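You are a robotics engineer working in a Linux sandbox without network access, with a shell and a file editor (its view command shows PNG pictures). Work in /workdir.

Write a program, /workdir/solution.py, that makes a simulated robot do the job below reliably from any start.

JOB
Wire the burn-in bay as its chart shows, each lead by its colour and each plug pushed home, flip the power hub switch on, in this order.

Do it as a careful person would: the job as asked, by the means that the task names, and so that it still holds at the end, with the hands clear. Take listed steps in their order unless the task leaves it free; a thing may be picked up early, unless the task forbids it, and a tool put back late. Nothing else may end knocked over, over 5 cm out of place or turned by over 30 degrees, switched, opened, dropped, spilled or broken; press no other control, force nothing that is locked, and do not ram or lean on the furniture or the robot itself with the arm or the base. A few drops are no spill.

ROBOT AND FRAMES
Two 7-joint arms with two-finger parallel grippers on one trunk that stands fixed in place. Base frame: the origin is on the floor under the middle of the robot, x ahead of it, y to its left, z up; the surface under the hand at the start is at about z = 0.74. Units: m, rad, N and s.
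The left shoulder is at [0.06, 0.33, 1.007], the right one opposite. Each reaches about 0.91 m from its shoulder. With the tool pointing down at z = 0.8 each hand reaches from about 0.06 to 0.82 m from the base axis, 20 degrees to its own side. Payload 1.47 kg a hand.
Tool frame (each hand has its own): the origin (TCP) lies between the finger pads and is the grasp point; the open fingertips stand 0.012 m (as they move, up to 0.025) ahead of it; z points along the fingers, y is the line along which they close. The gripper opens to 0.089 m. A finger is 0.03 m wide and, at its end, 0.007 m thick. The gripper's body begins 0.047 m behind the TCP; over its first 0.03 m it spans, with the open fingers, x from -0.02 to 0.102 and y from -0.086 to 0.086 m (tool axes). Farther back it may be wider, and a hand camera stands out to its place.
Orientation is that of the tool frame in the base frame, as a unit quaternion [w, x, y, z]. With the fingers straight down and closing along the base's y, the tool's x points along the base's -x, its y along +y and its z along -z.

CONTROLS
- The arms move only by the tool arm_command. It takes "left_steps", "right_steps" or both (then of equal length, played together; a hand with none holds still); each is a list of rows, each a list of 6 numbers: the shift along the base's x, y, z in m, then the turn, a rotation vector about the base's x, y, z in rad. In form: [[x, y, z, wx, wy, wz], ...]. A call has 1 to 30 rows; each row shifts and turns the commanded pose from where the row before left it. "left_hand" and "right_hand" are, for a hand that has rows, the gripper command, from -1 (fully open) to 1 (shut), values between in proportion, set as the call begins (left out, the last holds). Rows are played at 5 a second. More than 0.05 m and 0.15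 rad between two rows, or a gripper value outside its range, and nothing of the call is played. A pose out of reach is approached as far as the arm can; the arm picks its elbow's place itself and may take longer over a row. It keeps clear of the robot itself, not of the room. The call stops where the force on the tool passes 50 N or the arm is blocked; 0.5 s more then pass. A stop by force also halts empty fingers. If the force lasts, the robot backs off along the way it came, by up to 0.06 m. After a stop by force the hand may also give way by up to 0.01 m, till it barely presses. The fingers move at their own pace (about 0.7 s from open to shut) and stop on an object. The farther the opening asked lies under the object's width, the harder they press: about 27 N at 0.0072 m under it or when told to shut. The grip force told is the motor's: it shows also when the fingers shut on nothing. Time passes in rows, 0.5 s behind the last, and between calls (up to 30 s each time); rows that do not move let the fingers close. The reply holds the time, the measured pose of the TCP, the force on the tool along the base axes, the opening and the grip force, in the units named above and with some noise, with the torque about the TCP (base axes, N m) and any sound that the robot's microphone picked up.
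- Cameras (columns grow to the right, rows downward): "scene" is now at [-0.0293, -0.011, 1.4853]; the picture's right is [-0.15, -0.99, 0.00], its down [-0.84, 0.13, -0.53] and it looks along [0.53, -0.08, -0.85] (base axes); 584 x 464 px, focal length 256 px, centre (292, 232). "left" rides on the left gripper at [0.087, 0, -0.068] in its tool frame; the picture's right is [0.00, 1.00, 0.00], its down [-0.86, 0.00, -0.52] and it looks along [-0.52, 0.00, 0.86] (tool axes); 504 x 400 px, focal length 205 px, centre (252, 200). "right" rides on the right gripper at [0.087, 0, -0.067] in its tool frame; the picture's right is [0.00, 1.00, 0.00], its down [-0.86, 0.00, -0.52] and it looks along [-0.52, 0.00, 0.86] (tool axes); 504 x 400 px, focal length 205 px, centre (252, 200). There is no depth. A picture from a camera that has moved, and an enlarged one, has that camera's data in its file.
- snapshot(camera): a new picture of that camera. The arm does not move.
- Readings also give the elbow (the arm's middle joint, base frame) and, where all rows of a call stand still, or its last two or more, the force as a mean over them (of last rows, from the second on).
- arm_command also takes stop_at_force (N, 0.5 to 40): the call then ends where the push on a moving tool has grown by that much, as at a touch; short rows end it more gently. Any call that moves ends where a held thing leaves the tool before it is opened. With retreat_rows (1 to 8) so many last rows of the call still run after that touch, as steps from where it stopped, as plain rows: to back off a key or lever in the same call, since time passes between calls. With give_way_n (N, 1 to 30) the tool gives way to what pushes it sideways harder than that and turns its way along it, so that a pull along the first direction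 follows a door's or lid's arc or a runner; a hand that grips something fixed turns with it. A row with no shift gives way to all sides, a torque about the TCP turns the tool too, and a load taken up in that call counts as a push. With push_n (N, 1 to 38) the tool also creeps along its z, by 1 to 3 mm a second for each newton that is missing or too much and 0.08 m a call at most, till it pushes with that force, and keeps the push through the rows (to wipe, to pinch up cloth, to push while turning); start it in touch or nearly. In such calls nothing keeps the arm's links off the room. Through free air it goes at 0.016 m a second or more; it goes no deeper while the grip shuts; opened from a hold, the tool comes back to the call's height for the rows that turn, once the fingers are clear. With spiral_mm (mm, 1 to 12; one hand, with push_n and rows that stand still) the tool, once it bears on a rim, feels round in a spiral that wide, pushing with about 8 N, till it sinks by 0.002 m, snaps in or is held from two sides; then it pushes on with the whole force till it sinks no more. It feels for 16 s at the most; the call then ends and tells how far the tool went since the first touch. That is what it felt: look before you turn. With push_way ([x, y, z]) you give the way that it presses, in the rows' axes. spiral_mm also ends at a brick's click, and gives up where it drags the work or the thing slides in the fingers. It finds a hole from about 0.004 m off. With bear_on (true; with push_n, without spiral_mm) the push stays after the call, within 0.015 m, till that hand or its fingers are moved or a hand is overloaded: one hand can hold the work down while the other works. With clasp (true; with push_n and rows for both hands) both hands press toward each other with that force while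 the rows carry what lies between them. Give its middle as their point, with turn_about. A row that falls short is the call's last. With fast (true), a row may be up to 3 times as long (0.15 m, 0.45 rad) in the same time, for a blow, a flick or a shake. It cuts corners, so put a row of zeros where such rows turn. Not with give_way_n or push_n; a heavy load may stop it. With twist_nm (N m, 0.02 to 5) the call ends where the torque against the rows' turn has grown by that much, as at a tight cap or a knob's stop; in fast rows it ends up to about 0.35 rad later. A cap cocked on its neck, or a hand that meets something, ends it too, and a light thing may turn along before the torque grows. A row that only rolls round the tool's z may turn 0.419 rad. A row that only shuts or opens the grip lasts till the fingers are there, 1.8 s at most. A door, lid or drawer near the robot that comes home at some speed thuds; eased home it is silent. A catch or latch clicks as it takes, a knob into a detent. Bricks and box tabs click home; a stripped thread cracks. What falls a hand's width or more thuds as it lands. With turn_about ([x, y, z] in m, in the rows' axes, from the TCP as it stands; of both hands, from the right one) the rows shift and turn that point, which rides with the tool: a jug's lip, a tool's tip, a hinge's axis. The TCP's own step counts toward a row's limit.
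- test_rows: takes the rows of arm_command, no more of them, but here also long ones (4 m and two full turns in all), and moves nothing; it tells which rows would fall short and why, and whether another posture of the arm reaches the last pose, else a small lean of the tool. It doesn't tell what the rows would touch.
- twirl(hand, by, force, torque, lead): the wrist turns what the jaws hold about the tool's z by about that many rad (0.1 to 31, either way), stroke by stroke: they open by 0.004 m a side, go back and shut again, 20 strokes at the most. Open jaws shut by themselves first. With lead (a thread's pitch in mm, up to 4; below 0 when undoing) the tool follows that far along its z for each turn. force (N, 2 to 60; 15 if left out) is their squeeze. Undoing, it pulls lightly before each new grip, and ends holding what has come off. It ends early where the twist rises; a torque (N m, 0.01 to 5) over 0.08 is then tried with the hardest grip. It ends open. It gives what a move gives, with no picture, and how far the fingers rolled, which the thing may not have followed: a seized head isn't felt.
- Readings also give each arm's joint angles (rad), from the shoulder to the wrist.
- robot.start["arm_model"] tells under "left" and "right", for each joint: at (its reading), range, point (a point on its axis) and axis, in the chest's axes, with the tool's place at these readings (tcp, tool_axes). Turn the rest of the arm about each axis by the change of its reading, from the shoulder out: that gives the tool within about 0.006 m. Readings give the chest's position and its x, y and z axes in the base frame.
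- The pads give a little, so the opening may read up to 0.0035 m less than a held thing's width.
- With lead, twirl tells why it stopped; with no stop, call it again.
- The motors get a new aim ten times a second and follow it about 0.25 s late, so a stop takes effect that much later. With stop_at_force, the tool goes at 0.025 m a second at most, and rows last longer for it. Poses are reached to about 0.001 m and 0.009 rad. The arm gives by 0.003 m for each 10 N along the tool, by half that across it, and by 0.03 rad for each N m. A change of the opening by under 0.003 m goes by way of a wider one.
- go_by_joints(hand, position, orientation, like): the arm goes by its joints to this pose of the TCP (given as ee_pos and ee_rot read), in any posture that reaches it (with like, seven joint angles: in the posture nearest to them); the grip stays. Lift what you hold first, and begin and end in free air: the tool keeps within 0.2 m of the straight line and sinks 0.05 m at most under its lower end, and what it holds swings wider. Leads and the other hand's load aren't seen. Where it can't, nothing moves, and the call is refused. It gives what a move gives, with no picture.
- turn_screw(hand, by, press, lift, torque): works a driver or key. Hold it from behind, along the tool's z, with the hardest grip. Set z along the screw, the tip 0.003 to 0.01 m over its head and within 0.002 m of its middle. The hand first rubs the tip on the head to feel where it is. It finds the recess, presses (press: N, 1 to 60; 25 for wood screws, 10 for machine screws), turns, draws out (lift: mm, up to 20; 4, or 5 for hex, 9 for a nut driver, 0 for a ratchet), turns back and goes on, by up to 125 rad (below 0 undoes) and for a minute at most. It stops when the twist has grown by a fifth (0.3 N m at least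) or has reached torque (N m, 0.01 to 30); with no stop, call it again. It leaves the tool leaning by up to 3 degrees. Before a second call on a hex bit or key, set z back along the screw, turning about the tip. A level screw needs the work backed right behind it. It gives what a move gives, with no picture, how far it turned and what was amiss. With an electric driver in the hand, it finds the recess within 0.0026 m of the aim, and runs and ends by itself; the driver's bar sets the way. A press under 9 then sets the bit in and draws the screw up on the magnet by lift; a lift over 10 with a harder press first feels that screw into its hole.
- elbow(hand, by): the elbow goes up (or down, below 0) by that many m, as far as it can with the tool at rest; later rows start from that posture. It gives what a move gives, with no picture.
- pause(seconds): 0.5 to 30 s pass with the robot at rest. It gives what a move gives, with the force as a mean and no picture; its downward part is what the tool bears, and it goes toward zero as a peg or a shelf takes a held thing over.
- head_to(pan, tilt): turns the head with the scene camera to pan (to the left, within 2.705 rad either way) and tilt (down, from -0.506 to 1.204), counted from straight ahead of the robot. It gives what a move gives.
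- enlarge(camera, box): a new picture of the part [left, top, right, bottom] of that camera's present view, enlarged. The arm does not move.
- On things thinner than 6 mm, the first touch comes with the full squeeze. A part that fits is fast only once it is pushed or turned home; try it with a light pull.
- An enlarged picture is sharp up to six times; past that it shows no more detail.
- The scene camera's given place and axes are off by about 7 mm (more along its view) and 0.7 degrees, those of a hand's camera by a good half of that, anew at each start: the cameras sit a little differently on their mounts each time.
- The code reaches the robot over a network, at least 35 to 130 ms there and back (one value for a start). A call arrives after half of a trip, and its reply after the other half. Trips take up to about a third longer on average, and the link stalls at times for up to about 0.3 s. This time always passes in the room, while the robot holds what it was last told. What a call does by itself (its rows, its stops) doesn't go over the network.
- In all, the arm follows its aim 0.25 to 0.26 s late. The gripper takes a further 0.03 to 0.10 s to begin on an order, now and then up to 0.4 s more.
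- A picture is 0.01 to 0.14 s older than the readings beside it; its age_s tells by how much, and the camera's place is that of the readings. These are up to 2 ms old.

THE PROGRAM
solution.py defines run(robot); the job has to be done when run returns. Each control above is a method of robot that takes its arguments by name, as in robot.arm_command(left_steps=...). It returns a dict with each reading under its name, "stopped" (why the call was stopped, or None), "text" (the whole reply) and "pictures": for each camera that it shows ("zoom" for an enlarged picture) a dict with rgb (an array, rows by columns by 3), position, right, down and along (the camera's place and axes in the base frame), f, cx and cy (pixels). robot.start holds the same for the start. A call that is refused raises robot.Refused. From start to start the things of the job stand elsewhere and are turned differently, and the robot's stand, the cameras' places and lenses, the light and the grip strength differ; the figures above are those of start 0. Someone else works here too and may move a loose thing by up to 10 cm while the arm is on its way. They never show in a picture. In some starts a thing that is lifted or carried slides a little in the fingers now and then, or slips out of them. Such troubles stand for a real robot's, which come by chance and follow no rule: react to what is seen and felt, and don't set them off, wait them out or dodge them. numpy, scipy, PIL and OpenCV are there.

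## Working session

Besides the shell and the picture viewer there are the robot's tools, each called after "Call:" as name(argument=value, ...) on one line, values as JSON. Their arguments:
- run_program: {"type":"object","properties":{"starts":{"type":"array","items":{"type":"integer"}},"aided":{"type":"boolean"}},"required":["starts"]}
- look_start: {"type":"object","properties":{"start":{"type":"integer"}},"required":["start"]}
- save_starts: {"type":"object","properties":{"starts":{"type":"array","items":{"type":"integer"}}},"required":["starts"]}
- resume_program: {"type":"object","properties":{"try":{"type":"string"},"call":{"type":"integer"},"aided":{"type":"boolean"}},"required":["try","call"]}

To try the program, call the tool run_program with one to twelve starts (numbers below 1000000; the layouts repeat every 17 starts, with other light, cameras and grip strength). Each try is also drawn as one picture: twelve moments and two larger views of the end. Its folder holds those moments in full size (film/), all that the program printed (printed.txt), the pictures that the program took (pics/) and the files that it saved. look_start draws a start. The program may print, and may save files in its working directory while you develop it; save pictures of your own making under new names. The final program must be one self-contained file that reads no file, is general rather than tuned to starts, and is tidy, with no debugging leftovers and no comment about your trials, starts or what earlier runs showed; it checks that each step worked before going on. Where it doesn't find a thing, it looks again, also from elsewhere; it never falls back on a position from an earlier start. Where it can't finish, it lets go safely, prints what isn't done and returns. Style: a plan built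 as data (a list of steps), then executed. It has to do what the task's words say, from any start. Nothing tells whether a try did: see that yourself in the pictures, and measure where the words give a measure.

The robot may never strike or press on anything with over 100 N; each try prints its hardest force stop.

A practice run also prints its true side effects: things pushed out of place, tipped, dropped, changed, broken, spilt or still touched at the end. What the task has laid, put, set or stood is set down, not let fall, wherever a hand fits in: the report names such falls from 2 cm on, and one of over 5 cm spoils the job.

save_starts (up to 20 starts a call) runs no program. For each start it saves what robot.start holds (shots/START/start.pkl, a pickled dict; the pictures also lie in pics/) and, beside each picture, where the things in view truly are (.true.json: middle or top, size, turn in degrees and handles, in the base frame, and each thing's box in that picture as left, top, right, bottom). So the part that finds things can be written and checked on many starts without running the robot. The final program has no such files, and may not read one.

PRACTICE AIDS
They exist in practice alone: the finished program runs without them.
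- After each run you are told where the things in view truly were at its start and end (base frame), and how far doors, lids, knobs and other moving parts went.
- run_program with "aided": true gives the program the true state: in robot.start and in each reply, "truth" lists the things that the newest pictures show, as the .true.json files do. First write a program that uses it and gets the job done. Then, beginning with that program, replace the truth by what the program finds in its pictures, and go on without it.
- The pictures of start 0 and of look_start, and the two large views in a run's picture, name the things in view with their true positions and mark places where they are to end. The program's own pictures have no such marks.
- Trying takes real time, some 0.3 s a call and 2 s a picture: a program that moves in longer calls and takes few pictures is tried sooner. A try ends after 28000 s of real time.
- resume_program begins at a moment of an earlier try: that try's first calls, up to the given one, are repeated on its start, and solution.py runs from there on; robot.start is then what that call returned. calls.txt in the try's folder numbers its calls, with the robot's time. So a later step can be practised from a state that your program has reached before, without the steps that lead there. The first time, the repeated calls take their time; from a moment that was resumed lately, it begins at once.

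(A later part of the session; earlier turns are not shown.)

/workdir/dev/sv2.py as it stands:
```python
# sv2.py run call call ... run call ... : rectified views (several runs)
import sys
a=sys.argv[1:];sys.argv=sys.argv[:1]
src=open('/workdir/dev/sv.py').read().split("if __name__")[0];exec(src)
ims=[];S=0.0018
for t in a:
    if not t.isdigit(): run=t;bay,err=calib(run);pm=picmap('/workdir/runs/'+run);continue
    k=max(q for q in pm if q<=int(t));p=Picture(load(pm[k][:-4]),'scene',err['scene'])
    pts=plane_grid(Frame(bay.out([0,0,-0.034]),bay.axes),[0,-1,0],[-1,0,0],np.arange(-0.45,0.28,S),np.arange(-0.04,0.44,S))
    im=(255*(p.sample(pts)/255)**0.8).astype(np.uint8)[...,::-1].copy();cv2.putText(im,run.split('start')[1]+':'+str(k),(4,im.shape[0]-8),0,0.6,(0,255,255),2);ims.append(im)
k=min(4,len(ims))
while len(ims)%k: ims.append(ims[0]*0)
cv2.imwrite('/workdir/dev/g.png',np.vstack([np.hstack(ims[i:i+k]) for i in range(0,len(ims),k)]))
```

Call:
run_program(starts=[154,157,158,160,161,162,163,166,167,168,284,301], aided=true)

```text
start 154: the program ran to its end; ended at 696 s after 369 calls; force stops 0; side effects: none; picture: runs/037_start154/film.png
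truly, at the start (base frame, m): purple usb lead middle [0.462, 0.147, 0.742]; purple plug middle [0.461, 0.05, 0.744], turned -168.0 degrees; purple plug middle [0.5, 0.059, 0.744], turned -168.0 degrees; yellow network lead middle [0.372, -0.003, 0.743]; yellow plug middle [0.353, -0.119, 0.746], turned -179.0 degrees; yellow plug middle [0.393, -0.118, 0.746], turned -179.0 degrees; green network lead middle [0.44, -0.333, 0.743]; green plug middle [0.442, -0.186, 0.746], turned -6.0 degrees; green plug middle [0.48, -0.191, 0.746], turned -8.0 degrees; red power lead middle [0.351, 0.092, 0.744]; red plug middle [0.295, -0.035, 0.746], turned 165.0 degrees; red plug middle [0.336, -0.039, 0.747], turned 162.0 degrees; orange power lead middle [0.396, -0.331, 0.744]; orange plug middle [0.358, -0.216, 0.746], turned 10.0 degrees; orange plug middle [0.391, -0.222, 0.746], turned 15.0 degrees; power hub switch middle [0.647, -0.172, 0.813], slid to 0.0 (shut 0.0, open 0.016)
truly, at the end (base frame, m): purple usb lead middle [0.488, 0.182, 0.764]; purple plug middle [0.581, 0.151, 0.778], turned -90.0 degrees; purple plug middle [0.58, 0.212, 0.778], turned -90.0 degrees; yellow network lead middle [0.469, 0.069, 0.76]; yellow plug middle [0.583, 0.022, 0.778], turned -90.0 degrees; yellow plug middle [0.583, 0.114, 0.778], turned -90.0 degrees; green network lead middle [0.482, -0.22, 0.76]; green plug middle [0.582, -0.05, 0.778], turned -90.0 degrees; green plug middle [0.582, -0.314, 0.778], turned -91.0 degrees; red power lead middle [0.456, -0.032, 0.76]; red plug middle [0.581, -0.142, 0.779], turned -90.0 degrees; red plug middle [0.581, 0.077, 0.778], turned -90.0 degrees; orange power lead middle [0.47, -0.281, 0.762]; orange plug middle [0.581, -0.218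, 0.778], turned -89.0 degrees; orange plug middle [0.58, -0.351, 0.779], turned -90.0 degrees; power hub switch middle [0.647, -0.188, 0.813], slid to 0.016 (shut 0.0, open 0.016)
truly, parts that move: power hub switch slides from 0 (shut) to 16 (open) mm: 0 at the start, 0 to 16 on the way, 16 at the end
The bay is wired and the power hub is on.

start 157: the program ran to its end; ended at 815 s after 432 calls; force stops 0; side effects: none; picture: runs/037_start157/film.png
truly, at the start (base frame, m): purple usb lead middle [0.513, 0.146, 0.743]; purple plug middle [0.471, 0.066, 0.744], turned 153.0 degrees; purple plug middle [0.507, 0.048, 0.744], turned 153.0 degrees; yellow network lead middle [0.397, 0.099, 0.743]; yellow plug middle [0.35, -0.009, 0.746], turned 167.0 degrees; yellow plug middle [0.389, -0.019, 0.746], turned 167.0 degrees; green network lead middle [0.409, -0.234, 0.743]; green plug middle [0.421, -0.1, 0.746], turned 11.0 degrees; green plug middle [0.46, -0.092, 0.746], turned 12.0 degrees; red power lead middle [0.237, 0.072, 0.743]; red plug middle [0.242, -0.063, 0.746], turned -170.0 degrees; red plug middle [0.281, -0.056, 0.746], turned -170.0 degrees; orange power lead middle [0.406, -0.328, 0.743]; orange plug middle [0.402, -0.212, 0.746], turned -8.0 degrees; orange plug middle [0.442, -0.218, 0.746], turned -8.0 degrees; power hub switch middle [0.597, -0.172, 0.813], slid to 0.0 (shut 0.0, open 0.016)
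truly, at the end (base frame, m): purple usb lead middle [0.443, 0.162, 0.762]; purple plug middle [0.53, 0.151, 0.779], turned -90.0 degrees; purple plug middle [0.53, 0.212, 0.778], turned -90.0 degrees; yellow network lead middle [0.419, 0.069, 0.76]; yellow plug middle [0.532, 0.022, 0.778], turned -90.0 degrees; yellow plug middle [0.533, 0.114, 0.778], turned -90.0 degrees; green network lead middle [0.407, -0.164, 0.756]; green plug middle [0.532, -0.05, 0.778], turned -90.0 degrees; green plug middle [0.532, -0.314, 0.778], turned -90.0 degrees; red power lead middle [0.407, -0.031, 0.759]; red plug middle [0.531, -0.142, 0.778], turned -90.0 degrees; red plug middle [0.531, 0.077, 0.778], turned -90.0 degrees; orange power lead middle [0.42, -0.286, 0.761]; orange plug middle [0.531, -0.218, 0.779], turned -89.0 degrees; orange plug middle [0.531, -0.351, 0.778], turned -90.0 degrees; power hub switch middle [0.597, -0.188, 0.813], slid to 0.016 (shut 0.0, open 0.016)
truly, parts that move: power hub switch slides from 0 (shut) to 16 (open) mm: 0 at the start, 0 to 16 on the way, 16 at the end
The bay is wired and the power hub is on.

start 158: the program ran to its end; ended at 753 s after 378 calls; force stops 0; side effects: none; picture: runs/037_start158/film.png
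truly, at the start (base frame, m): purple usb lead middle [0.545, -0.058, 0.742]; purple plug middle [0.51, -0.148, 0.744], turned 170.0 degrees; purple plug middle [0.549, -0.154, 0.744], turned 170.0 degrees; yellow network lead middle [0.434, 0.061, 0.743]; yellow plug middle [0.365, -0.035, 0.746], turned 154.0 degrees; yellow plug middle [0.401, -0.052, 0.746], turned 154.0 degrees; green network lead middle [0.467, -0.361, 0.743]; green plug middle [0.505, -0.218, 0.746], turned -23.0 degrees; green plug middle [0.542, -0.234, 0.746], turned -23.0 degrees; red power lead middle [0.326, 0.022, 0.743]; red plug middle [0.305, -0.113, 0.746], turned 180.0 degrees; red plug middle [0.345, -0.113, 0.746], turned 180.0 degrees; orange power lead middle [0.366, -0.326, 0.743]; orange plug middle [0.302, -0.229, 0.746], turned 24.0 degrees; orange plug middle [0.338, -0.213, 0.746], turned 24.0 degrees; power hub switch middle [0.647, -0.222, 0.813], slid to 0.0 (shut 0.0, open 0.016)
truly, at the end (base frame, m): purple usb lead middle [0.488, 0.131, 0.762]; purple plug middle [0.581, 0.101, 0.778], turned -90.0 degrees; purple plug middle [0.58, 0.162, 0.778], turned -90.0 degrees; yellow network lead middle [0.469, 0.02, 0.76]; yellow plug middle [0.583, -0.028, 0.778], turned -90.0 degrees; yellow plug middle [0.582, 0.064, 0.778], turned -90.0 degrees; green network lead middle [0.452, -0.233, 0.756]; green plug middle [0.582, -0.1, 0.778], turned -90.0 degrees; green plug middle [0.583, -0.364, 0.778], turned -90.0 degrees; red power lead middle [0.457, -0.081, 0.76]; red plug middle [0.581, -0.192, 0.778], turned -90.0 degrees; red plug middle [0.58, 0.027, 0.779], turned -90.0 degrees; orange power lead middle [0.47, -0.336, 0.76]; orange plug middle [0.581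, -0.268, 0.778], turned -90.0 degrees; orange plug middle [0.581, -0.401, 0.778], turned -90.0 degrees; power hub switch middle [0.647, -0.238, 0.813], slid to 0.016 (shut 0.0, open 0.016)
truly, parts that move: power hub switch slides from 0 (shut) to 16 (open) mm: 0 at the start, 0 to 16 on the way, 16 at the end
The bay is wired and the power hub is on.

start 160: the program ran to its end; ended at 960 s after 499 calls; force stops 0; side effects: none; picture: runs/037_start160/film.png
truly, at the start (base frame, m): purple usb lead middle [0.489, -0.002, 0.743]; purple plug middle [0.487, -0.082, 0.744], turned 168.0 degrees; purple plug middle [0.527, -0.091, 0.744], turned 168.0 degrees; yellow network lead middle [0.439, 0.066, 0.743]; yellow plug middle [0.41, -0.048, 0.746], turned 175.0 degrees; yellow plug middle [0.45, -0.051, 0.746], turned 175.0 degrees; green network lead middle [0.425, -0.313, 0.743]; green plug middle [0.494, -0.182, 0.746], turned -35.0 degrees; green plug middle [0.526, -0.206, 0.746], turned -35.0 degrees; red power lead middle [0.307, 0.096, 0.743]; red plug middle [0.254, -0.029, 0.746], turned 165.0 degrees; red plug middle [0.293, -0.039, 0.746], turned 165.0 degrees; orange power lead middle [0.262, -0.296, 0.743]; orange plug middle [0.296, -0.186, 0.746], turned -27.0 degrees; orange plug middle [0.332, -0.204, 0.746], turned -27.0 degrees; power hub switch middle [0.597, -0.172, 0.813], slid to 0.0 (shut 0.0, open 0.016)
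truly, at the end (base frame, m): purple usb lead middle [0.455, 0.182, 0.762]; purple plug middle [0.53, 0.212, 0.778], turned -90.0 degrees; purple plug middle [0.531, 0.151, 0.778], turned -90.0 degrees; yellow network lead middle [0.43, 0.103, 0.76]; yellow plug middle [0.532, 0.022, 0.778], turned -90.0 degrees; yellow plug middle [0.532, 0.114, 0.778], turned -91.0 degrees; green network lead middle [0.427, -0.182, 0.761]; green plug middle [0.532, -0.05, 0.778], turned 90.0 degrees; green plug middle [0.532, -0.314, 0.778], turned 89.0 degrees; red power lead middle [0.406, -0.031, 0.76]; red plug middle [0.531, -0.142, 0.778], turned -90.0 degrees; red plug middle [0.531, 0.077, 0.778], turned -90.0 degrees; orange power lead middle [0.42, -0.285, 0.762]; orange plug middle [0.531, -0.218, 0.779], turned -90.0 degrees; orange plug middle [0.53, -0.351, 0.779], turned -90.0 degrees; power hub switch middle [0.597, -0.188, 0.813], slid to 0.016 (shut 0.0, open 0.016)
truly, parts that move: power hub switch slides from 0 (shut) to 16 (open) mm: 0 at the start, 0 to 16 on the way, 16 at the end
The bay is wired and the power hub is on.

start 161: the program ran to its end; ended at 792 s after 401 calls; force stops 0; side effects: none; picture: runs/037_start161/film.png
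truly, at the start (base frame, m): purple usb lead middle [0.582, 0.124, 0.742]; purple plug middle [0.521, 0.049, 0.744], turned 153.0 degrees; purple plug middle [0.556, 0.031, 0.744], turned 153.0 degrees; yellow network lead middle [0.505, 0.021, 0.743]; yellow plug middle [0.549, -0.054, 0.746], turned 178.0 degrees; yellow plug middle [0.589, -0.056, 0.746], turned 178.0 degrees; green network lead middle [0.605, -0.302, 0.742]; green plug middle [0.571, -0.168, 0.746], turned 23.0 degrees; green plug middle [0.608, -0.153, 0.746], turned 23.0 degrees; red power lead middle [0.374, 0.113, 0.743]; red plug middle [0.345, -0.02, 0.746], turned 176.0 degrees; red plug middle [0.385, -0.023, 0.746], turned 176.0 degrees; orange power lead middle [0.418, -0.224, 0.743]; orange plug middle [0.36, -0.123, 0.746], turned 20.0 degrees; orange plug middle [0.397, -0.109, 0.746], turned 20.0 degrees; power hub switch middle [0.697, -0.172, 0.813], slid to 0.0 (shut 0.0, open 0.016)
truly, at the end (base frame, m): purple usb lead middle [0.539, 0.18, 0.761]; purple plug middle [0.63, 0.151, 0.779], turned -90.0 degrees; purple plug middle [0.631, 0.212, 0.778], turned -90.0 degrees; yellow network lead middle [0.533, 0.029, 0.76]; yellow plug middle [0.632, 0.022, 0.778], turned -90.0 degrees; yellow plug middle [0.633, 0.114, 0.778], turned -90.0 degrees; green network lead middle [0.541, -0.219, 0.763]; green plug middle [0.632, -0.05, 0.778], turned -90.0 degrees; green plug middle [0.632, -0.314, 0.778], turned -90.0 degrees; red power lead middle [0.507, -0.03, 0.758]; red plug middle [0.631, -0.142, 0.778], turned -90.0 degrees; red plug middle [0.631, 0.077, 0.778], turned -90.0 degrees; orange power lead middle [0.531, -0.295, 0.773]; orange plug middle [0.631, -0.351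, 0.778], turned -90.0 degrees; orange plug middle [0.631, -0.218, 0.778], turned -88.0 degrees; power hub switch middle [0.697, -0.188, 0.813], slid to 0.016 (shut 0.0, open 0.016)
truly, parts that move: power hub switch slides from 0 (shut) to 16 (open) mm: 0 at the start, 0 to 16 on the way, 16 at the end
The bay is wired and the power hub is on.

start 162: the program ran to its end; ended at 1377 s after 645 calls; force stops 0; side effects: none; picture: runs/037_start162/film.png
truly, at the start (base frame, m): purple usb lead middle [0.529, 0.117, 0.742]; purple plug middle [0.542, 0.021, 0.744], turned -160.0 degrees; purple plug middle [0.58, 0.035, 0.744], turned -160.0 degrees; yellow network lead middle [0.387, 0.002, 0.743]; yellow plug middle [0.377, -0.116, 0.746], turned -175.0 degrees; yellow plug middle [0.417, -0.113, 0.746], turned -175.0 degrees; green network lead middle [0.562, -0.213, 0.743]; green plug middle [0.575, -0.066, 0.746], turned -13.0 degrees; green plug middle [0.614, -0.075, 0.746], turned -13.0 degrees; red power lead middle [0.347, 0.13, 0.743]; red plug middle [0.33, -0.004, 0.746], turned -179.0 degrees; red plug middle [0.37, -0.004, 0.746], turned -179.0 degrees; orange power lead middle [0.408, -0.316, 0.743]; orange plug middle [0.348, -0.216, 0.746], turned 21.0 degrees; orange plug middle [0.386, -0.202, 0.746], turned 21.0 degrees; power hub switch middle [0.697, -0.222, 0.813], slid to 0.0 (shut 0.0, open 0.016)
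truly, at the end (base frame, m): purple usb lead middle [0.538, 0.131, 0.763]; purple plug middle [0.63, 0.101, 0.778], turned -90.0 degrees; purple plug middle [0.63, 0.162, 0.778], turned -90.0 degrees; yellow network lead middle [0.528, 0.027, 0.76]; yellow plug middle [0.632, 0.064, 0.778], turned -90.0 degrees; yellow plug middle [0.631, -0.027, 0.778], turned -93.0 degrees; green network lead middle [0.526, -0.233, 0.758]; green plug middle [0.632, -0.364, 0.778], turned -91.0 degrees; green plug middle [0.632, -0.1, 0.778], turned -90.0 degrees; red power lead middle [0.525, -0.09, 0.762]; red plug middle [0.631, 0.027, 0.778], turned -92.0 degrees; red plug middle [0.63, -0.192, 0.779], turned -90.0 degrees; orange power lead middle [0.52, -0.335, 0.761]; orange plug middle [0.63, -0.268, 0.779], turned -90.0 degrees; orange plug middle [0.631, -0.401, 0.778], turned -90.0 degrees; power hub switch middle [0.697, -0.238, 0.813], slid to 0.016 (shut 0.0, open 0.016)
truly, parts that move: power hub switch slides from 0 (shut) to 16 (open) mm: 0 at the start, 0 to 16 on the way, 16 at the end
The bay is wired and the power hub is on.

start 163: the program ran to its end; ended at 646 s after 333 calls; force stops 0; side effects: none; picture: runs/037_start163/film.png
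truly, at the start (base frame, m): purple usb lead middle [0.497, 0.091, 0.742]; purple plug middle [0.477, -0.003, 0.744], turned -180.0 degrees; purple plug middle [0.517, -0.003, 0.744], turned 180.0 degrees; yellow network lead middle [0.301, 0.183, 0.744]; yellow plug middle [0.342, 0.069, 0.746], turned -148.0 degrees; yellow plug middle [0.377, 0.095, 0.746], turned -151.0 degrees; green network lead middle [0.384, -0.257, 0.743]; green plug middle [0.411, -0.112, 0.746], turned -18.0 degrees; green plug middle [0.449, -0.125, 0.746], turned -18.0 degrees; red power lead middle [0.332, 0.179, 0.743]; red plug middle [0.243, 0.083, 0.746], turned 148.0 degrees; red plug middle [0.277, 0.049, 0.746], turned 150.0 degrees; orange power lead middle [0.281, -0.347, 0.743]; orange plug middle [0.286, -0.231, 0.746], turned -12.0 degrees; orange plug middle [0.325, -0.239, 0.746], turned -12.0 degrees; power hub switch middle [0.597, -0.172, 0.813], slid to 0.0 (shut 0.0, open 0.016)
truly, at the end (base frame, m): purple usb lead middle [0.446, 0.185, 0.763]; purple plug middle [0.531, 0.212, 0.778], turned -90.0 degrees; purple plug middle [0.53, 0.151, 0.778], turned -90.0 degrees; yellow network lead middle [0.427, 0.035, 0.761]; yellow plug middle [0.532, 0.022, 0.778], turned -90.0 degrees; yellow plug middle [0.532, 0.114, 0.778], turned -90.0 degrees; green network lead middle [0.402, -0.185, 0.755]; green plug middle [0.532, -0.05, 0.778], turned -90.0 degrees; green plug middle [0.532, -0.314, 0.778], turned -90.0 degrees; red power lead middle [0.422, -0.019, 0.763]; red plug middle [0.531, 0.077, 0.778], turned -91.0 degrees; red plug middle [0.53, -0.142, 0.779], turned -90.0 degrees; orange power lead middle [0.42, -0.286, 0.761]; orange plug middle [0.531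, -0.218, 0.778], turned -90.0 degrees; orange plug middle [0.531, -0.351, 0.778], turned -90.0 degrees; power hub switch middle [0.597, -0.188, 0.813], slid to 0.016 (shut 0.0, open 0.016)
truly, parts that move: power hub switch slides from 0 (shut) to 16 (open) mm: 0 at the start, 0 to 16 on the way, 16 at the end
The bay is wired and the power hub is on.

start 166: the program ran to its end; ended at 896 s after 435 calls; force stops 0; side effects: none; picture: runs/037_start166/film.png
truly, at the start (base frame, m): purple usb lead middle [0.503, 0.127, 0.742]; purple plug middle [0.528, 0.034, 0.744], turned -153.0 degrees; purple plug middle [0.564, 0.052, 0.744], turned -153.0 degrees; yellow network lead middle [0.518, 0.004, 0.743]; yellow plug middle [0.553, -0.044, 0.746], turned 153.0 degrees; yellow plug middle [0.589, -0.062, 0.746], turned 153.0 degrees; green network lead middle [0.499, -0.286, 0.743]; green plug middle [0.531, -0.142, 0.746], turned -20.0 degrees; green plug middle [0.569, -0.156, 0.746], turned -20.0 degrees; red power lead middle [0.303, 0.167, 0.736]; red plug middle [0.332, 0.034, 0.746], turned -157.0 degrees; red plug middle [0.369, 0.05, 0.746], turned -157.0 degrees; orange power lead middle [0.331, -0.168, 0.743]; orange plug middle [0.341, -0.052, 0.746], turned -15.0 degrees; orange plug middle [0.38, -0.062, 0.746], turned -15.0 degrees; power hub switch middle [0.697, -0.172, 0.813], slid to 0.0 (shut 0.0, open 0.016)
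truly, at the end (base frame, m): purple usb lead middle [0.538, 0.181, 0.764]; purple plug middle [0.631, 0.151, 0.778], turned -90.0 degrees; purple plug middle [0.63, 0.212, 0.778], turned -90.0 degrees; yellow network lead middle [0.591, 0.0, 0.76]; yellow plug middle [0.632, 0.022, 0.778], turned -90.0 degrees; yellow plug middle [0.632, 0.114, 0.778], turned -90.0 degrees; green network lead middle [0.502, -0.183, 0.756]; green plug middle [0.632, -0.05, 0.778], turned -90.0 degrees; green plug middle [0.632, -0.314, 0.778], turned -91.0 degrees; red power lead middle [0.507, -0.031, 0.76]; red plug middle [0.63, -0.142, 0.779], turned -91.0 degrees; red plug middle [0.631, 0.077, 0.778], turned -90.0 degrees; orange power lead middle [0.52, -0.286, 0.762]; orange plug middle [0.63, -0.218, 0.779], turned -89.0 degrees; orange plug middle [0.63, -0.351, 0.778], turned -90.0 degrees; power hub switch middle [0.697, -0.188, 0.813], slid to 0.016 (shut 0.0, open 0.016)
truly, parts that move: power hub switch slides from 0 (shut) to 16 (open) mm: 0 at the start, 0 to 16 on the way, 16 at the end
The bay is wired and the power hub is on.

start 167: the program ran to its end; ended at 711 s after 360 calls; force stops 0; side effects: none; picture: runs/037_start167/film.png
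truly, at the start (base frame, m): purple usb lead middle [0.505, 0.094, 0.742]; purple plug middle [0.491, -0.001, 0.744], turned -177.0 degrees; purple plug middle [0.531, 0.002, 0.744], turned -177.0 degrees; yellow network lead middle [0.409, 0.08, 0.743]; yellow plug middle [0.411, -0.038, 0.746], turned -169.0 degrees; yellow plug middle [0.45, -0.03, 0.746], turned -169.0 degrees; green network lead middle [0.384, -0.327, 0.742]; green plug middle [0.364, -0.179, 0.746], turned -20.0 degrees; green plug middle [0.401, -0.193, 0.746], turned -20.0 degrees; red power lead middle [0.255, 0.157, 0.743]; red plug middle [0.232, 0.023, 0.746], turned 179.0 degrees; red plug middle [0.272, 0.022, 0.746], turned 179.0 degrees; orange power lead middle [0.329, -0.374, 0.743]; orange plug middle [0.281, -0.268, 0.746], turned 14.0 degrees; orange plug middle [0.32, -0.258, 0.746], turned 14.0 degrees; power hub switch middle [0.597, -0.172, 0.813], slid to 0.0 (shut 0.0, open 0.016)
truly, at the end (base frame, m): purple usb lead middle [0.446, 0.185, 0.763]; purple plug middle [0.531, 0.212, 0.778], turned -90.0 degrees; purple plug middle [0.53, 0.151, 0.779], turned -90.0 degrees; yellow network lead middle [0.419, 0.069, 0.76]; yellow plug middle [0.533, 0.022, 0.778], turned -90.0 degrees; yellow plug middle [0.532, 0.114, 0.778], turned -90.0 degrees; green network lead middle [0.404, -0.196, 0.756]; green plug middle [0.532, -0.05, 0.778], turned -90.0 degrees; green plug middle [0.532, -0.314, 0.778], turned -90.0 degrees; red power lead middle [0.407, -0.031, 0.76]; red plug middle [0.531, -0.142, 0.779], turned -90.0 degrees; red plug middle [0.531, 0.077, 0.779], turned -90.0 degrees; orange power lead middle [0.432, -0.283, 0.765]; orange plug middle [0.531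, -0.351, 0.778], turned -90.0 degrees; orange plug middle [0.53, -0.218, 0.779], turned -90.0 degrees; power hub switch middle [0.597, -0.188, 0.813], slid to 0.016 (shut 0.0, open 0.016)
truly, parts that move: power hub switch slides from 0 (shut) to 16 (open) mm: 0 at the start, 0 to 16 on the way, 16 at the end
The bay is wired and the power hub is on.

start 168: the program ran to its end; ended at 832 s after 426 calls; force stops 0; side effects: none; picture: runs/037_start168/film.png
truly, at the start (base frame, m): purple usb lead middle [0.517, 0.179, 0.742]; purple plug middle [0.472, 0.103, 0.744], turned 146.0 degrees; purple plug middle [0.505, 0.08, 0.744], turned 146.0 degrees; yellow network lead middle [0.433, 0.089, 0.743]; yellow plug middle [0.385, -0.009, 0.746], turned 147.0 degrees; yellow plug middle [0.418, -0.031, 0.746], turned 147.0 degrees; green network lead middle [0.504, -0.369, 0.743]; green plug middle [0.491, -0.244, 0.746], turned 33.0 degrees; green plug middle [0.524, -0.223, 0.746], turned 33.0 degrees; red power lead middle [0.278, 0.19, 0.743]; red plug middle [0.254, 0.056, 0.746], turned 178.0 degrees; red plug middle [0.294, 0.055, 0.746], turned 178.0 degrees; orange power lead middle [0.296, -0.192, 0.743]; orange plug middle [0.256, -0.083, 0.746], turned 10.0 degrees; orange plug middle [0.296, -0.076, 0.746], turned 10.0 degrees; power hub switch middle [0.597, -0.172, 0.813], slid to 0.0 (shut 0.0, open 0.016)
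truly, at the end (base frame, m): purple usb lead middle [0.44, 0.169, 0.762]; purple plug middle [0.53, 0.151, 0.779], turned -90.0 degrees; purple plug middle [0.53, 0.212, 0.778], turned -90.0 degrees; yellow network lead middle [0.422, 0.048, 0.761]; yellow plug middle [0.532, 0.022, 0.778], turned -90.0 degrees; yellow plug middle [0.532, 0.114, 0.778], turned -90.0 degrees; green network lead middle [0.407, -0.159, 0.757]; green plug middle [0.532, -0.05, 0.778], turned -90.0 degrees; green plug middle [0.532, -0.314, 0.778], turned -90.0 degrees; red power lead middle [0.407, -0.031, 0.759]; red plug middle [0.53, -0.142, 0.779], turned -90.0 degrees; red plug middle [0.531, 0.077, 0.778], turned -90.0 degrees; orange power lead middle [0.42, -0.286, 0.761]; orange plug middle [0.531, -0.218, 0.779], turned -90.0 degrees; orange plug middle [0.531, -0.351, 0.779], turned -90.0 degrees; power hub switch middle [0.597, -0.188, 0.813], slid to 0.016 (shut 0.0, open 0.016)
truly, parts that move: power hub switch slides from 0 (shut) to 16 (open) mm: 0 at the start, 0 to 16 on the way, 16 at the end
The bay is wired and the power hub is on.

start 284: the program ran to its end; ended at 1154 s after 555 calls; force stops 0; side effects: none; picture: runs/037_start284/film.png
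truly, at the start (base frame, m): purple usb lead middle [0.532, 0.099, 0.742]; purple plug middle [0.468, 0.027, 0.745], turned 150.0 degrees; purple plug middle [0.503, 0.007, 0.744], turned 150.0 degrees; yellow network lead middle [0.426, 0.037, 0.743]; yellow plug middle [0.449, -0.063, 0.746], turned 177.0 degrees; yellow plug middle [0.489, -0.065, 0.746], turned 177.0 degrees; green network lead middle [0.557, -0.367, 0.742]; green plug middle [0.538, -0.231, 0.746], turned 19.0 degrees; green plug middle [0.576, -0.218, 0.746], turned 19.0 degrees; red power lead middle [0.275, 0.161, 0.742]; red plug middle [0.295, 0.027, 0.746], turned -163.0 degrees; red plug middle [0.333, 0.038, 0.746], turned -163.0 degrees; orange power lead middle [0.378, -0.167, 0.743]; orange plug middle [0.296, -0.085, 0.746], turned 35.0 degrees; orange plug middle [0.329, -0.062, 0.746], turned 35.0 degrees; power hub switch middle [0.647, -0.172, 0.813], slid to 0.0 (shut 0.0, open 0.016)
truly, at the end (base frame, m): purple usb lead middle [0.489, 0.182, 0.761]; purple plug middle [0.581, 0.151, 0.778], turned -90.0 degrees; purple plug middle [0.58, 0.212, 0.779], turned -90.0 degrees; yellow network lead middle [0.477, 0.039, 0.76]; yellow plug middle [0.583, 0.022, 0.778], turned -90.0 degrees; yellow plug middle [0.582, 0.114, 0.778], turned -90.0 degrees; green network lead middle [0.468, -0.216, 0.755]; green plug middle [0.582, -0.05, 0.778], turned -90.0 degrees; green plug middle [0.581, -0.314, 0.778], turned -90.0 degrees; red power lead middle [0.457, -0.034, 0.756]; red plug middle [0.581, -0.142, 0.778], turned -90.0 degrees; red plug middle [0.581, 0.077, 0.778], turned -89.0 degrees; orange power lead middle [0.483, -0.251, 0.763]; orange plug middle [0.581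, -0.218, 0.778], turned 89.0 degrees; orange plug middle [0.58, -0.351, 0.778], turned -92.0 degrees; power hub switch middle [0.647, -0.188, 0.813], slid to 0.016 (shut 0.0, open 0.016)
truly, parts that move: power hub switch slides from 0 (shut) to 16 (open) mm: 0 at the start, 0 to 16 on the way, 16 at the end
The bay is wired and the power hub is on.

start 301: the program ran to its end; ended at 1147 s after 587 calls; force stops 0; side effects: none; picture: runs/037_start301/film.png
truly, at the start (base frame, m): purple usb lead middle [0.532, 0.099, 0.742]; purple plug middle [0.468, 0.027, 0.745], turned 150.0 degrees; purple plug middle [0.503, 0.007, 0.744], turned 150.0 degrees; yellow network lead middle [0.426, 0.037, 0.743]; yellow plug middle [0.449, -0.063, 0.746], turned 177.0 degrees; yellow plug middle [0.489, -0.065, 0.746], turned 177.0 degrees; green network lead middle [0.557, -0.367, 0.742]; green plug middle [0.538, -0.231, 0.746], turned 19.0 degrees; green plug middle [0.576, -0.218, 0.746], turned 19.0 degrees; red power lead middle [0.275, 0.161, 0.742]; red plug middle [0.295, 0.027, 0.746], turned -163.0 degrees; red plug middle [0.333, 0.038, 0.746], turned -163.0 degrees; orange power lead middle [0.378, -0.167, 0.743]; orange plug middle [0.296, -0.085, 0.746], turned 35.0 degrees; orange plug middle [0.329, -0.062, 0.746], turned 35.0 degrees; power hub switch middle [0.647, -0.172, 0.813], slid to 0.0 (shut 0.0, open 0.016)
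truly, at the end (base frame, m): purple usb lead middle [0.489, 0.181, 0.761]; purple plug middle [0.58, 0.151, 0.779], turned -90.0 degrees; purple plug middle [0.58, 0.212, 0.778], turned -90.0 degrees; yellow network lead middle [0.477, 0.039, 0.76]; yellow plug middle [0.582, 0.022, 0.778], turned -90.0 degrees; yellow plug middle [0.582, 0.114, 0.778], turned -90.0 degrees; green network lead middle [0.452, -0.18, 0.758]; green plug middle [0.582, -0.05, 0.779], turned -90.0 degrees; green plug middle [0.581, -0.314, 0.778], turned -91.0 degrees; red power lead middle [0.457, -0.034, 0.758]; red plug middle [0.581, -0.142, 0.779], turned -90.0 degrees; red plug middle [0.58, 0.077, 0.778], turned -90.0 degrees; orange power lead middle [0.471, -0.292, 0.76]; orange plug middle [0.581, -0.218, 0.778], turned -90.0 degrees; orange plug middle [0.58, -0.351, 0.779], turned -90.0 degrees; power hub switch middle [0.647, -0.188, 0.813], slid to 0.016 (shut 0.0, open 0.016)
truly, parts that move: power hub switch slides from 0 (shut) to 16 (open) mm: 0 at the start, 0 to 16 on the way, 16 at the end
The bay is wired and the power hub is on.
```

```bash
cd /workdir; grep -h -c "" runs/037_*/trace.txt | tr '\n' ' '; echo; grep "leant\|ELBOW\|STOPPED\|pop\|thud\|draw out\|TEXT" runs/037_*/trace.txt | cut -c10-190 | head -20; cat runs/037_*/trace.txt | grep PRINT | cut -d']' -f2 | sort | uniq -c | sort -rn; grep '\] purple\|\] yellow\|\] green\|\] red\|\] orange\|PRINT\|tow' runs/037_start162/trace.txt | cut -c1-120
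```

```text
149 172 154 192 157 235 139 173 148 157 223 247 
start154/trace.txt:[365 765s] TEXT heard: click
start157/trace.txt:[428 855s] TEXT heard: click
start158/trace.txt:[374 828s] TEXT heard: click
start160/trace.txt:[495 1127s] TEXT heard: click
start161/trace.txt:[397 921s] TEXT heard: click
start162/trace.txt:[251 642s] TEXT right hand out of reach, approached as far as the arm can: row 5 (row 5: the arm is stretched; short by 0.0 m and 0.0 rad)
start162/trace.txt:[283 708s] draw out black computer NET
start162/trace.txt:[288 719s] TEXT heard: pop
start162/trace.txt:[641 1673s] TEXT heard: click
start163/trace.txt:[328 734s] TEXT heard: click
start166/trace.txt:[431 1061s] TEXT heard: click
start167/trace.txt:[355 773s] TEXT heard: click
start168/trace.txt:[422 872s] TEXT heard: click
start284/trace.txt:[398 944s] TEXT heard: pop
start284/trace.txt:[551 1354s] TEXT heard: click
start301/trace.txt:[341 763s] TEXT heard: pop
start301/trace.txt:[472 1125s] TEXT heard: pop
start301/trace.txt:[583 1357s] TEXT heard: click
     12  PRINT The bay is wired and the power hub is on.
      6  PRINT green lead: the hand cannot get at the plug
      4  PRINT yellow lead: the plug did not snap in
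      4  PRINT yellow lead: the hand cannot get at the plug
      4  PRINT orange lead: the hand cannot get at the plug
      3  PRINT green lead: the plug did not snap in
      2  PRINT red lead: the hand cannot get at the plug
      1  PRINT yellow lead: the fingers came down on something
      1  PRINT purple lead: the fingers do not hold the plug alone, or it lies on its side
      1  PRINT purple lead: the fingers do not hold the cable alone
      1  PRINT orange lead: the fingers do not hold the cable alone
      1  PRINT orange lead: the fingers came down on something
[49 100s] purple 2 [-0.06   0.252 -0.034] -70.1737 drive dock USB left 0
[75 142s] purple 1 [-0.109  0.261 -0.034] -60.1737 black computer USB left 0
[101 180s] yellow 2 [-0.224  0.105 -0.032] -80.1737 black computer NET left 0
[127 237s] yellow 2 [-0.267  0.117 -0.032] -95.1737 network switch 1 right 0
[159 340s] PRINT yellow lead: the plug did not snap in
[160 341s] yellow 1 [-0.266  0.115 -0.032] -100.1737 network switch 1 right 1
[160 342s] tow 0.054 True [-0.256  0.172 -0.036] 82.2138 right [-0.22   0.14  -0.036] 82.2138
[179 378s] yellow 1 [-0.225  0.08  -0.032] -95.1737 network switch 1 right 0
[211 492s] PRINT yellow lead: the plug did not snap in
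[212 493s] yellow 1 [-0.226  0.079 -0.032] -95.1737 network switch 1 right 1
[212 494s] tow 0.054 True [-0.221  0.137 -0.036] 87.6911 right [-0.14   0.14  -0.036] 87.6911
[231 551s] yellow 2 [-0.126  0.079 -0.032] -75.1737 network switch 1 right 0
[263 669s] PRINT yellow lead: the plug did not snap in
[264 671s] yellow 2 [-0.124  0.078 -0.032] -70.1737 network switch 1 right 1
[264 671s] tow 0.054 True [-0.143  0.132 -0.036] -67.7864 left [-0.14   0.26  -0.036] -67.7864
[299 763s] yellow 5 [-0.108  0.18  -0.032] 9.8263 black computer NET left 0
[325 823s] yellow 4 [-0.161  0.129 -0.032] -110.1737 network switch 1 right 0
[351 905s] green 2 [-0.065  0.177 -0.032] 74.8263 white computer NET right 0
[351 906s] tow 0.07 True [-0.045  0.095 -0.036] 78.3939 right [-0.12   0.11  -0.036] 78.3939
[370 959s] green 3 [-0.061  0.179 -0.032] 54.8263 white computer NET right 0
[396 1062s] green 3 [-0.165  0.09  -0.032] 84.8263 network switch 3 right 0
[431 1207s] PRINT green lead: the plug did not snap in
[432 1210s] green 4 [-0.16   0.09  -0.032] 79.8263 network switch 3 right 1
[432 1211s] tow 0.062 True [-0.168  0.024 -0.036] 87.4659 right [-0.12   0.02  -0.036] 87.4659
[451 1252s] green 3 [-0.108  0.088 -0.032] 74.8263 network switch 3 right 0
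[477 1312s] red 2 [-0.326  0.203 -0.032] -110.1737 black computer 12 V left 0
[503 1381s] red 4 [-0.181  0.181 -0.032] -100.1737 power hub A right 0
[506 1390s] tow 0.23 False [-0.187  0.384 -0.036] -3.2653 left [-0.24   0.35  -0.036] -3.2653
[526 1428s] red 3 [-0.153  0.147 -0.032] -85.1737 power hub A right 0
[529 1433s] tow 0.194 False [-0.181  0.342 -0.036] -66.0762 left [-0.2    0.38  -0.036] -66.0762
[549 1479s] red 5 [-0.17   0.261 -0.032] -90.1737 power hub A right 0
[575 1546s] orange 4 [-0.263  0.012 -0.032] 69.8263 white computer 12 V right 0
[601 1604s] orange 3 [-0.294  0.017 -0.032] 114.8263 power hub C right 0
[645 1677s] PRINT The bay is wired and the power hub is on.
```

```bash
cd /workdir; grep 'calib\|bay' runs/037_start162/trace.txt | head -4 | cut -c1-120; awk -F'[][ ]' '$2>=127 && $2<=264' runs/037_start162/trace.txt | grep 'true\|hold\|touch\|pushed\|again\|check\|grasped' | cut -c1-130; echo ....; awk -F'[][ ]' '$2>=396 && $2<=432' runs/037_start162/trace.txt | grep 'true\|hold\|touch\|pushed\|again\|check\|grasped' | cut -c1-130; echo; grep -B7 -A4 pop runs/037_start284/trace.txt runs/037_start301/trace.txt -h | cut -c1-130
```

```text
[46 94s] bay [ 644.484 -230.534  778.087   -3.031]
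[46 94s] calib left [  2.776   2.459  -5.649   0.798 -11.613  -0.761]
[46 94s] calib right [ 1.965  1.82  -8.004  1.214  0.375  6.616]
[46 94s] calib scene [ 0.584 -1.05   9.864  1.478  9.839 -9.484]
[130 241s]   true yellow plug [ 0.376 -0.112  0.746] -96 90 in hand [  19.298   -2.069 -114.1  ]
[134 246s] grasped 0.0152 [ 20.197  -0.    -21.39 ]
[140 267s]   true yellow plug [ 0.555 -0.027  0.778] -1 90 in hand [ 20.298  -0.02  -21.   ]
[140 267s] hold [-2.767  0.07   3.713] [  0.268 -11.823  -0.   ] 0.9921
[142 276s] touch [-15.741   1.112  -0.1  ] [0.2221, -0.1319, 1.1614]
[143 286s] pushed [-15.441 -10.488  -8.9  ] False
[146 295s] touch [-14.157   0.223   1.94 ] [0.266, -0.1503, 1.124]
[147 303s] pushed [-7.157  1.023  6.14 ] False
[159 340s] check network switch 1 [-11.674   0.427  -0.187] 1.52 0.0
[182 381s]   true yellow plug [ 0.416 -0.149  0.746] -100 90 in hand [  18.697   -5.292 -114.688]
[186 387s] grasped 0.0152 [ 18.496  -0.    -20.684]
[192 405s]   true yellow plug [ 0.553 -0.028  0.78 ] 0 90 in hand [ 17.899   0.376 -20.099]
[192 405s] hold [-3.134  0.238  4.955] [  0.41  -14.562   0.   ] 0.9924
[194 413s] touch [-16.151   0.517   1.153] [0.2088, -0.1057, 1.1333]
[195 426s] pushed [-16.051  -9.883  -5.447] False
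[198 435s] touch [-14.581  -1.571  -0.473] [0.2739, -0.1413, 1.0935]
[199 456s] pushed [-7.081  1.129  8.027] False
[211 492s] check network switch 1 [-10.506   0.373  -0.172] 1.397 0.0
[234 559s]   true yellow plug [ 0.517 -0.151  0.746] -76 90 in hand [  19.08    -1.087 -113.068]
[238 568s] grasped 0.0152 [ 18.196   0.    -21.013]
[244 596s]   true yellow plug [ 0.552 -0.029  0.778] -1 90 in hand [ 17.36   -0.614 -21.135]
[244 597s] hold [-3.664  0.132  5.868] [  0.274 -17.192   0.   ] 0.995
[246 613s] touch [-16.844   0.783  -0.189] [0.2795, -0.2386, 1.1845]
[247 628s] pushed [-16.644  -8.317  -7.489] False
[250 635s] touch [-14.389   0.297   2.849] [0.3209, -0.2283, 1.105]
[251 642s] pushed [-6.589  0.897 10.049] False
[263 669s] check network switch 1 [-12.453   0.263  -0.208] 2.1073 0.0
....
[399 1067s]   true green plug [ 0.479 -0.138  0.746] 86 90 in hand [  21.147    1.461 -114.141]
[403 1075s] grasped 0.0151 [ 18.51    0.    -21.387]
[409 1093s]   true green plug [ 0.554 -0.099  0.778] 0 90 in hand [ 19.6    -0.103 -21.3  ]
[409 1094s] hold [-1.761  0.234  3.078] [  0.344 -11.604   0.   ] 0.9877
[411 1103s] touch [-15.393   1.295  -0.981] [0.1892, -0.0755, 1.0958]
[412 1134s] pushed [-15.293   1.795  -3.381] False
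[415 1142s] touch [-13.452   0.506   3.21 ] [0.2426, -0.1102, 1.0957]
[416 1149s] pushed [-6.052  0.806  6.31 ] False
[419 1176s] again [-0.652  0.906  7.31 ] False
[431 1207s] check network switch 3 [-4.108 -1.102 -0.046] -7.4604 0.0

[377 853s]   true orange plug [ 0.321 -0.051  0.746] 125 90 in hand [  18.282   -1.312 -115.069]
[377 855s] seen [ 0.32  -0.051  0.746] 125.1781 [0.023 0.026 0.   ] 0.102
[377 856s] tow 0.126 False [-0.193  0.027 -0.036] -50.2618 right [-0.26  -0.16  -0.036] -50.2618
[378 857s] travel right -0.295 [-0.968 -0.893  1.2    2.334  0.842  1.339  0.674]
[385 872s] pinch 0.0022 [ 0.404 -0.15   0.767] 0.0 -75.8092
[389 899s] stop 5.0 stopped in row 4 (right hand): the force on the tool changed by as much as was asked; the 
[395 926s] stop 4.0 stopped in row 9 (right hand): the force on the tool changed by as much as was asked; the 
[398 944s] TEXT heard: pop
[401 950s] orange 3 [-0.277  0.071 -0.032] 114.9635 white computer 12 V right 0
[401 950s] travel right -0.295 [-0.56  -0.9    1.026  2.5    0.766  1.313 -2.008]
[404 955s]   true orange plug [ 0.308 -0.115  0.746] 105 90 in hand [  17.525   11.97  -113.757]
[404 955s]   true orange plug [ 0.319 -0.109  0.746] 113 90 in hand [  19.021    0.081 -113.789]
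--
[316 684s] travel right -0.295 [-0.969 -0.894  1.197  2.337  0.842  1.34   0.671]
[323 694s] pinch 0.0029 [ 0.403 -0.153  0.767] 0.0 -75.8664
[326 709s] stop 5.0 stopped in row 5 (right hand): the force on the tool changed by as much as was asked; the 
[328 717s] stop 4 stopped in row 9 (right hand): the force on the tool changed by as much as was asked; the 
[332 730s] stop 4.0 stopped in row 9 (right hand): the force on the tool changed by as much as was asked; the 
[335 743s] stop 4.0 stopped in row 9 (right hand): the force on the tool changed by as much as was asked; the 
[338 755s] stop 4.0 stopped in row 7 (right hand): the force on the tool changed by as much as was asked; the 
[341 763s] TEXT heard: pop
[343 765s] orange 2 [-0.278  0.073 -0.032] 114.8441 white computer 12 V right 0
[343 765s] travel right -0.295 [-0.552 -0.9    1.027  2.499  0.766  1.314 -1.997]
[346 768s]   true orange plug [ 0.307 -0.111  0.746] 107 90 in hand [  20.631   10.565 -115.613]
[346 768s]   true orange plug [ 0.318 -0.105  0.746] 113 90 in hand [  21.197   -1.384 -115.658]
--
[451 1038s] spare -0.3798 -0.295
[455 1047s] pinch 0.003 [ 0.462 -0.269  0.767] 0.0 -78.2474
[457 1067s] stop 5.0 stopped in row 11 (right hand): the force on the tool changed by as much as was asked; the
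[459 1078s] stop 4 stopped in row 8 (right hand): the force on the tool changed by as much as was asked; the 
[463 1091s] stop 4.0 stopped in row 7 (right hand): the force on the tool changed by as much as was asked; the 
[466 1104s] stop 4.0 stopped in row 6 (right hand): the force on the tool changed by as much as was asked; the 
[469 1114s] stop 4.0 stopped in row 6 (right hand): the force on the tool changed by as much as was asked; the 
[472 1125s] TEXT heard: pop
[474 1131s] green 1 [-0.034 -0.024 -0.032] 34.8441 network switch 3 right 0
[474 1131s] tow 0.082 True [-0.101 -0.075 -0.036] 24.8174 right [-0.18  -0.04  -0.036] 24.8174
[474 1132s] travel right -0.295 [-1.494 -0.9    1.355  2.148  0.896  1.371 -0.938]
[481 1145s] pinch 0.0031 [ 0.492 -0.255  0.767] 0.0 -80.1883
```

```bash
cd /workdir
awk -F'[][ ]' '$2>=305 && $2<=343' runs/037_start301/trace.txt | cut -c1-140 | grep -v true; awk -F'[][ ]' '$2>=440 && $2<=458' runs/037_start301/trace.txt | cut -c1-140 | grep -v true; sed -n '324,342p' runs/037_start301/calls.txt | cut -c1-150;  python dev/sv2.py 037_start301 312 343 447 474
```

```text
[305 668s] home [-21.441   0.099  20.107] 0.0122
[306 669s] stop 16 stopped in row 7 (right hand): the force on the tool changed by as much as was asked; the 
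[306 669s] home [-21.341   0.199  20.207] 0.0122
[312 678s] orange 2 [-0.273  0.126 -0.032] 124.8441 white computer 12 V right 0
[312 678s] travel right -0.295 [-0.714 -1.022  1.181  2.347  0.922  1.436 -2.163]
[315 683s] seen [ 0.32  -0.051  0.746] 124.9098 [0.023 0.026 0.   ] 0.102
[315 683s] tow 0.126 False [-0.192  0.025 -0.036] -50.3811 right [-0.26  -0.16  -0.036] -50.3811
[316 684s] travel right -0.295 [-0.969 -0.894  1.197  2.337  0.842  1.34   0.671]
[323 694s] pinch 0.0029 [ 0.403 -0.153  0.767] 0.0 -75.8664
[326 709s] stop 5.0 stopped in row 5 (right hand): the force on the tool changed by as much as was asked; the 
[328 717s] stop 4 stopped in row 9 (right hand): the force on the tool changed by as much as was asked; the 
[332 730s] stop 4.0 stopped in row 9 (right hand): the force on the tool changed by as much as was asked; the 
[335 743s] stop 4.0 stopped in row 9 (right hand): the force on the tool changed by as much as was asked; the 
[338 755s] stop 4.0 stopped in row 7 (right hand): the force on the tool changed by as much as was asked; the 
[341 763s] TEXT heard: pop
[343 765s] orange 2 [-0.278  0.073 -0.032] 114.8441 white computer 12 V right 0
[343 765s] travel right -0.295 [-0.552 -0.9    1.027  2.499  0.766  1.314 -1.997]
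[440 1006s] check power hub A [-0.297 -0.105 -0.128] 0.4432 0.9948
[441 1009s] check white computer 12 V [-0.223  0.358  0.071] 1.211 0.9719
[442 1011s] check power hub C [ 0.135 -0.169  0.098] 1.5063 0.972
[443 1016s] green 4 [-0.057  0.001 -0.032] 44.8441 network switch 3 right 0
[446 1025s] seen [ 0.534 -0.178  0.746] 48.5101 [0.026 0.026 0.   ] 0.09
[446 1025s] tow 0.114 False [-0.132 -0.089 -0.036] 66.33 right [-0.18  -0.19  -0.036] 66.33
[451 1038s] spare -0.3798 -0.295
[455 1047s] pinch 0.003 [ 0.462 -0.269  0.767] 0.0 -78.2474
[457 1067s] stop 5.0 stopped in row 11 (right hand): the force on the tool changed by as much as was asked; the
324 648.0 s arm_command
325 650.6 s arm_command
326 653.4 s arm_command
327 654.7 s arm_command
328 657.5 s arm_command
329 659.0 s arm_command
330 660.2 s arm_command
331 662.2 s arm_command
332 666.0 s arm_command
333 669.5 s arm_command
334 671.1 s arm_command
335 674.8 s arm_command
336 678.1 s arm_command
337 679.7 s arm_command
338 682.9 s arm_command
339 685.7 s arm_command
340 687.2 s arm_command
341 689.0 s arm_command
342 690.8 s go_by_joints
```

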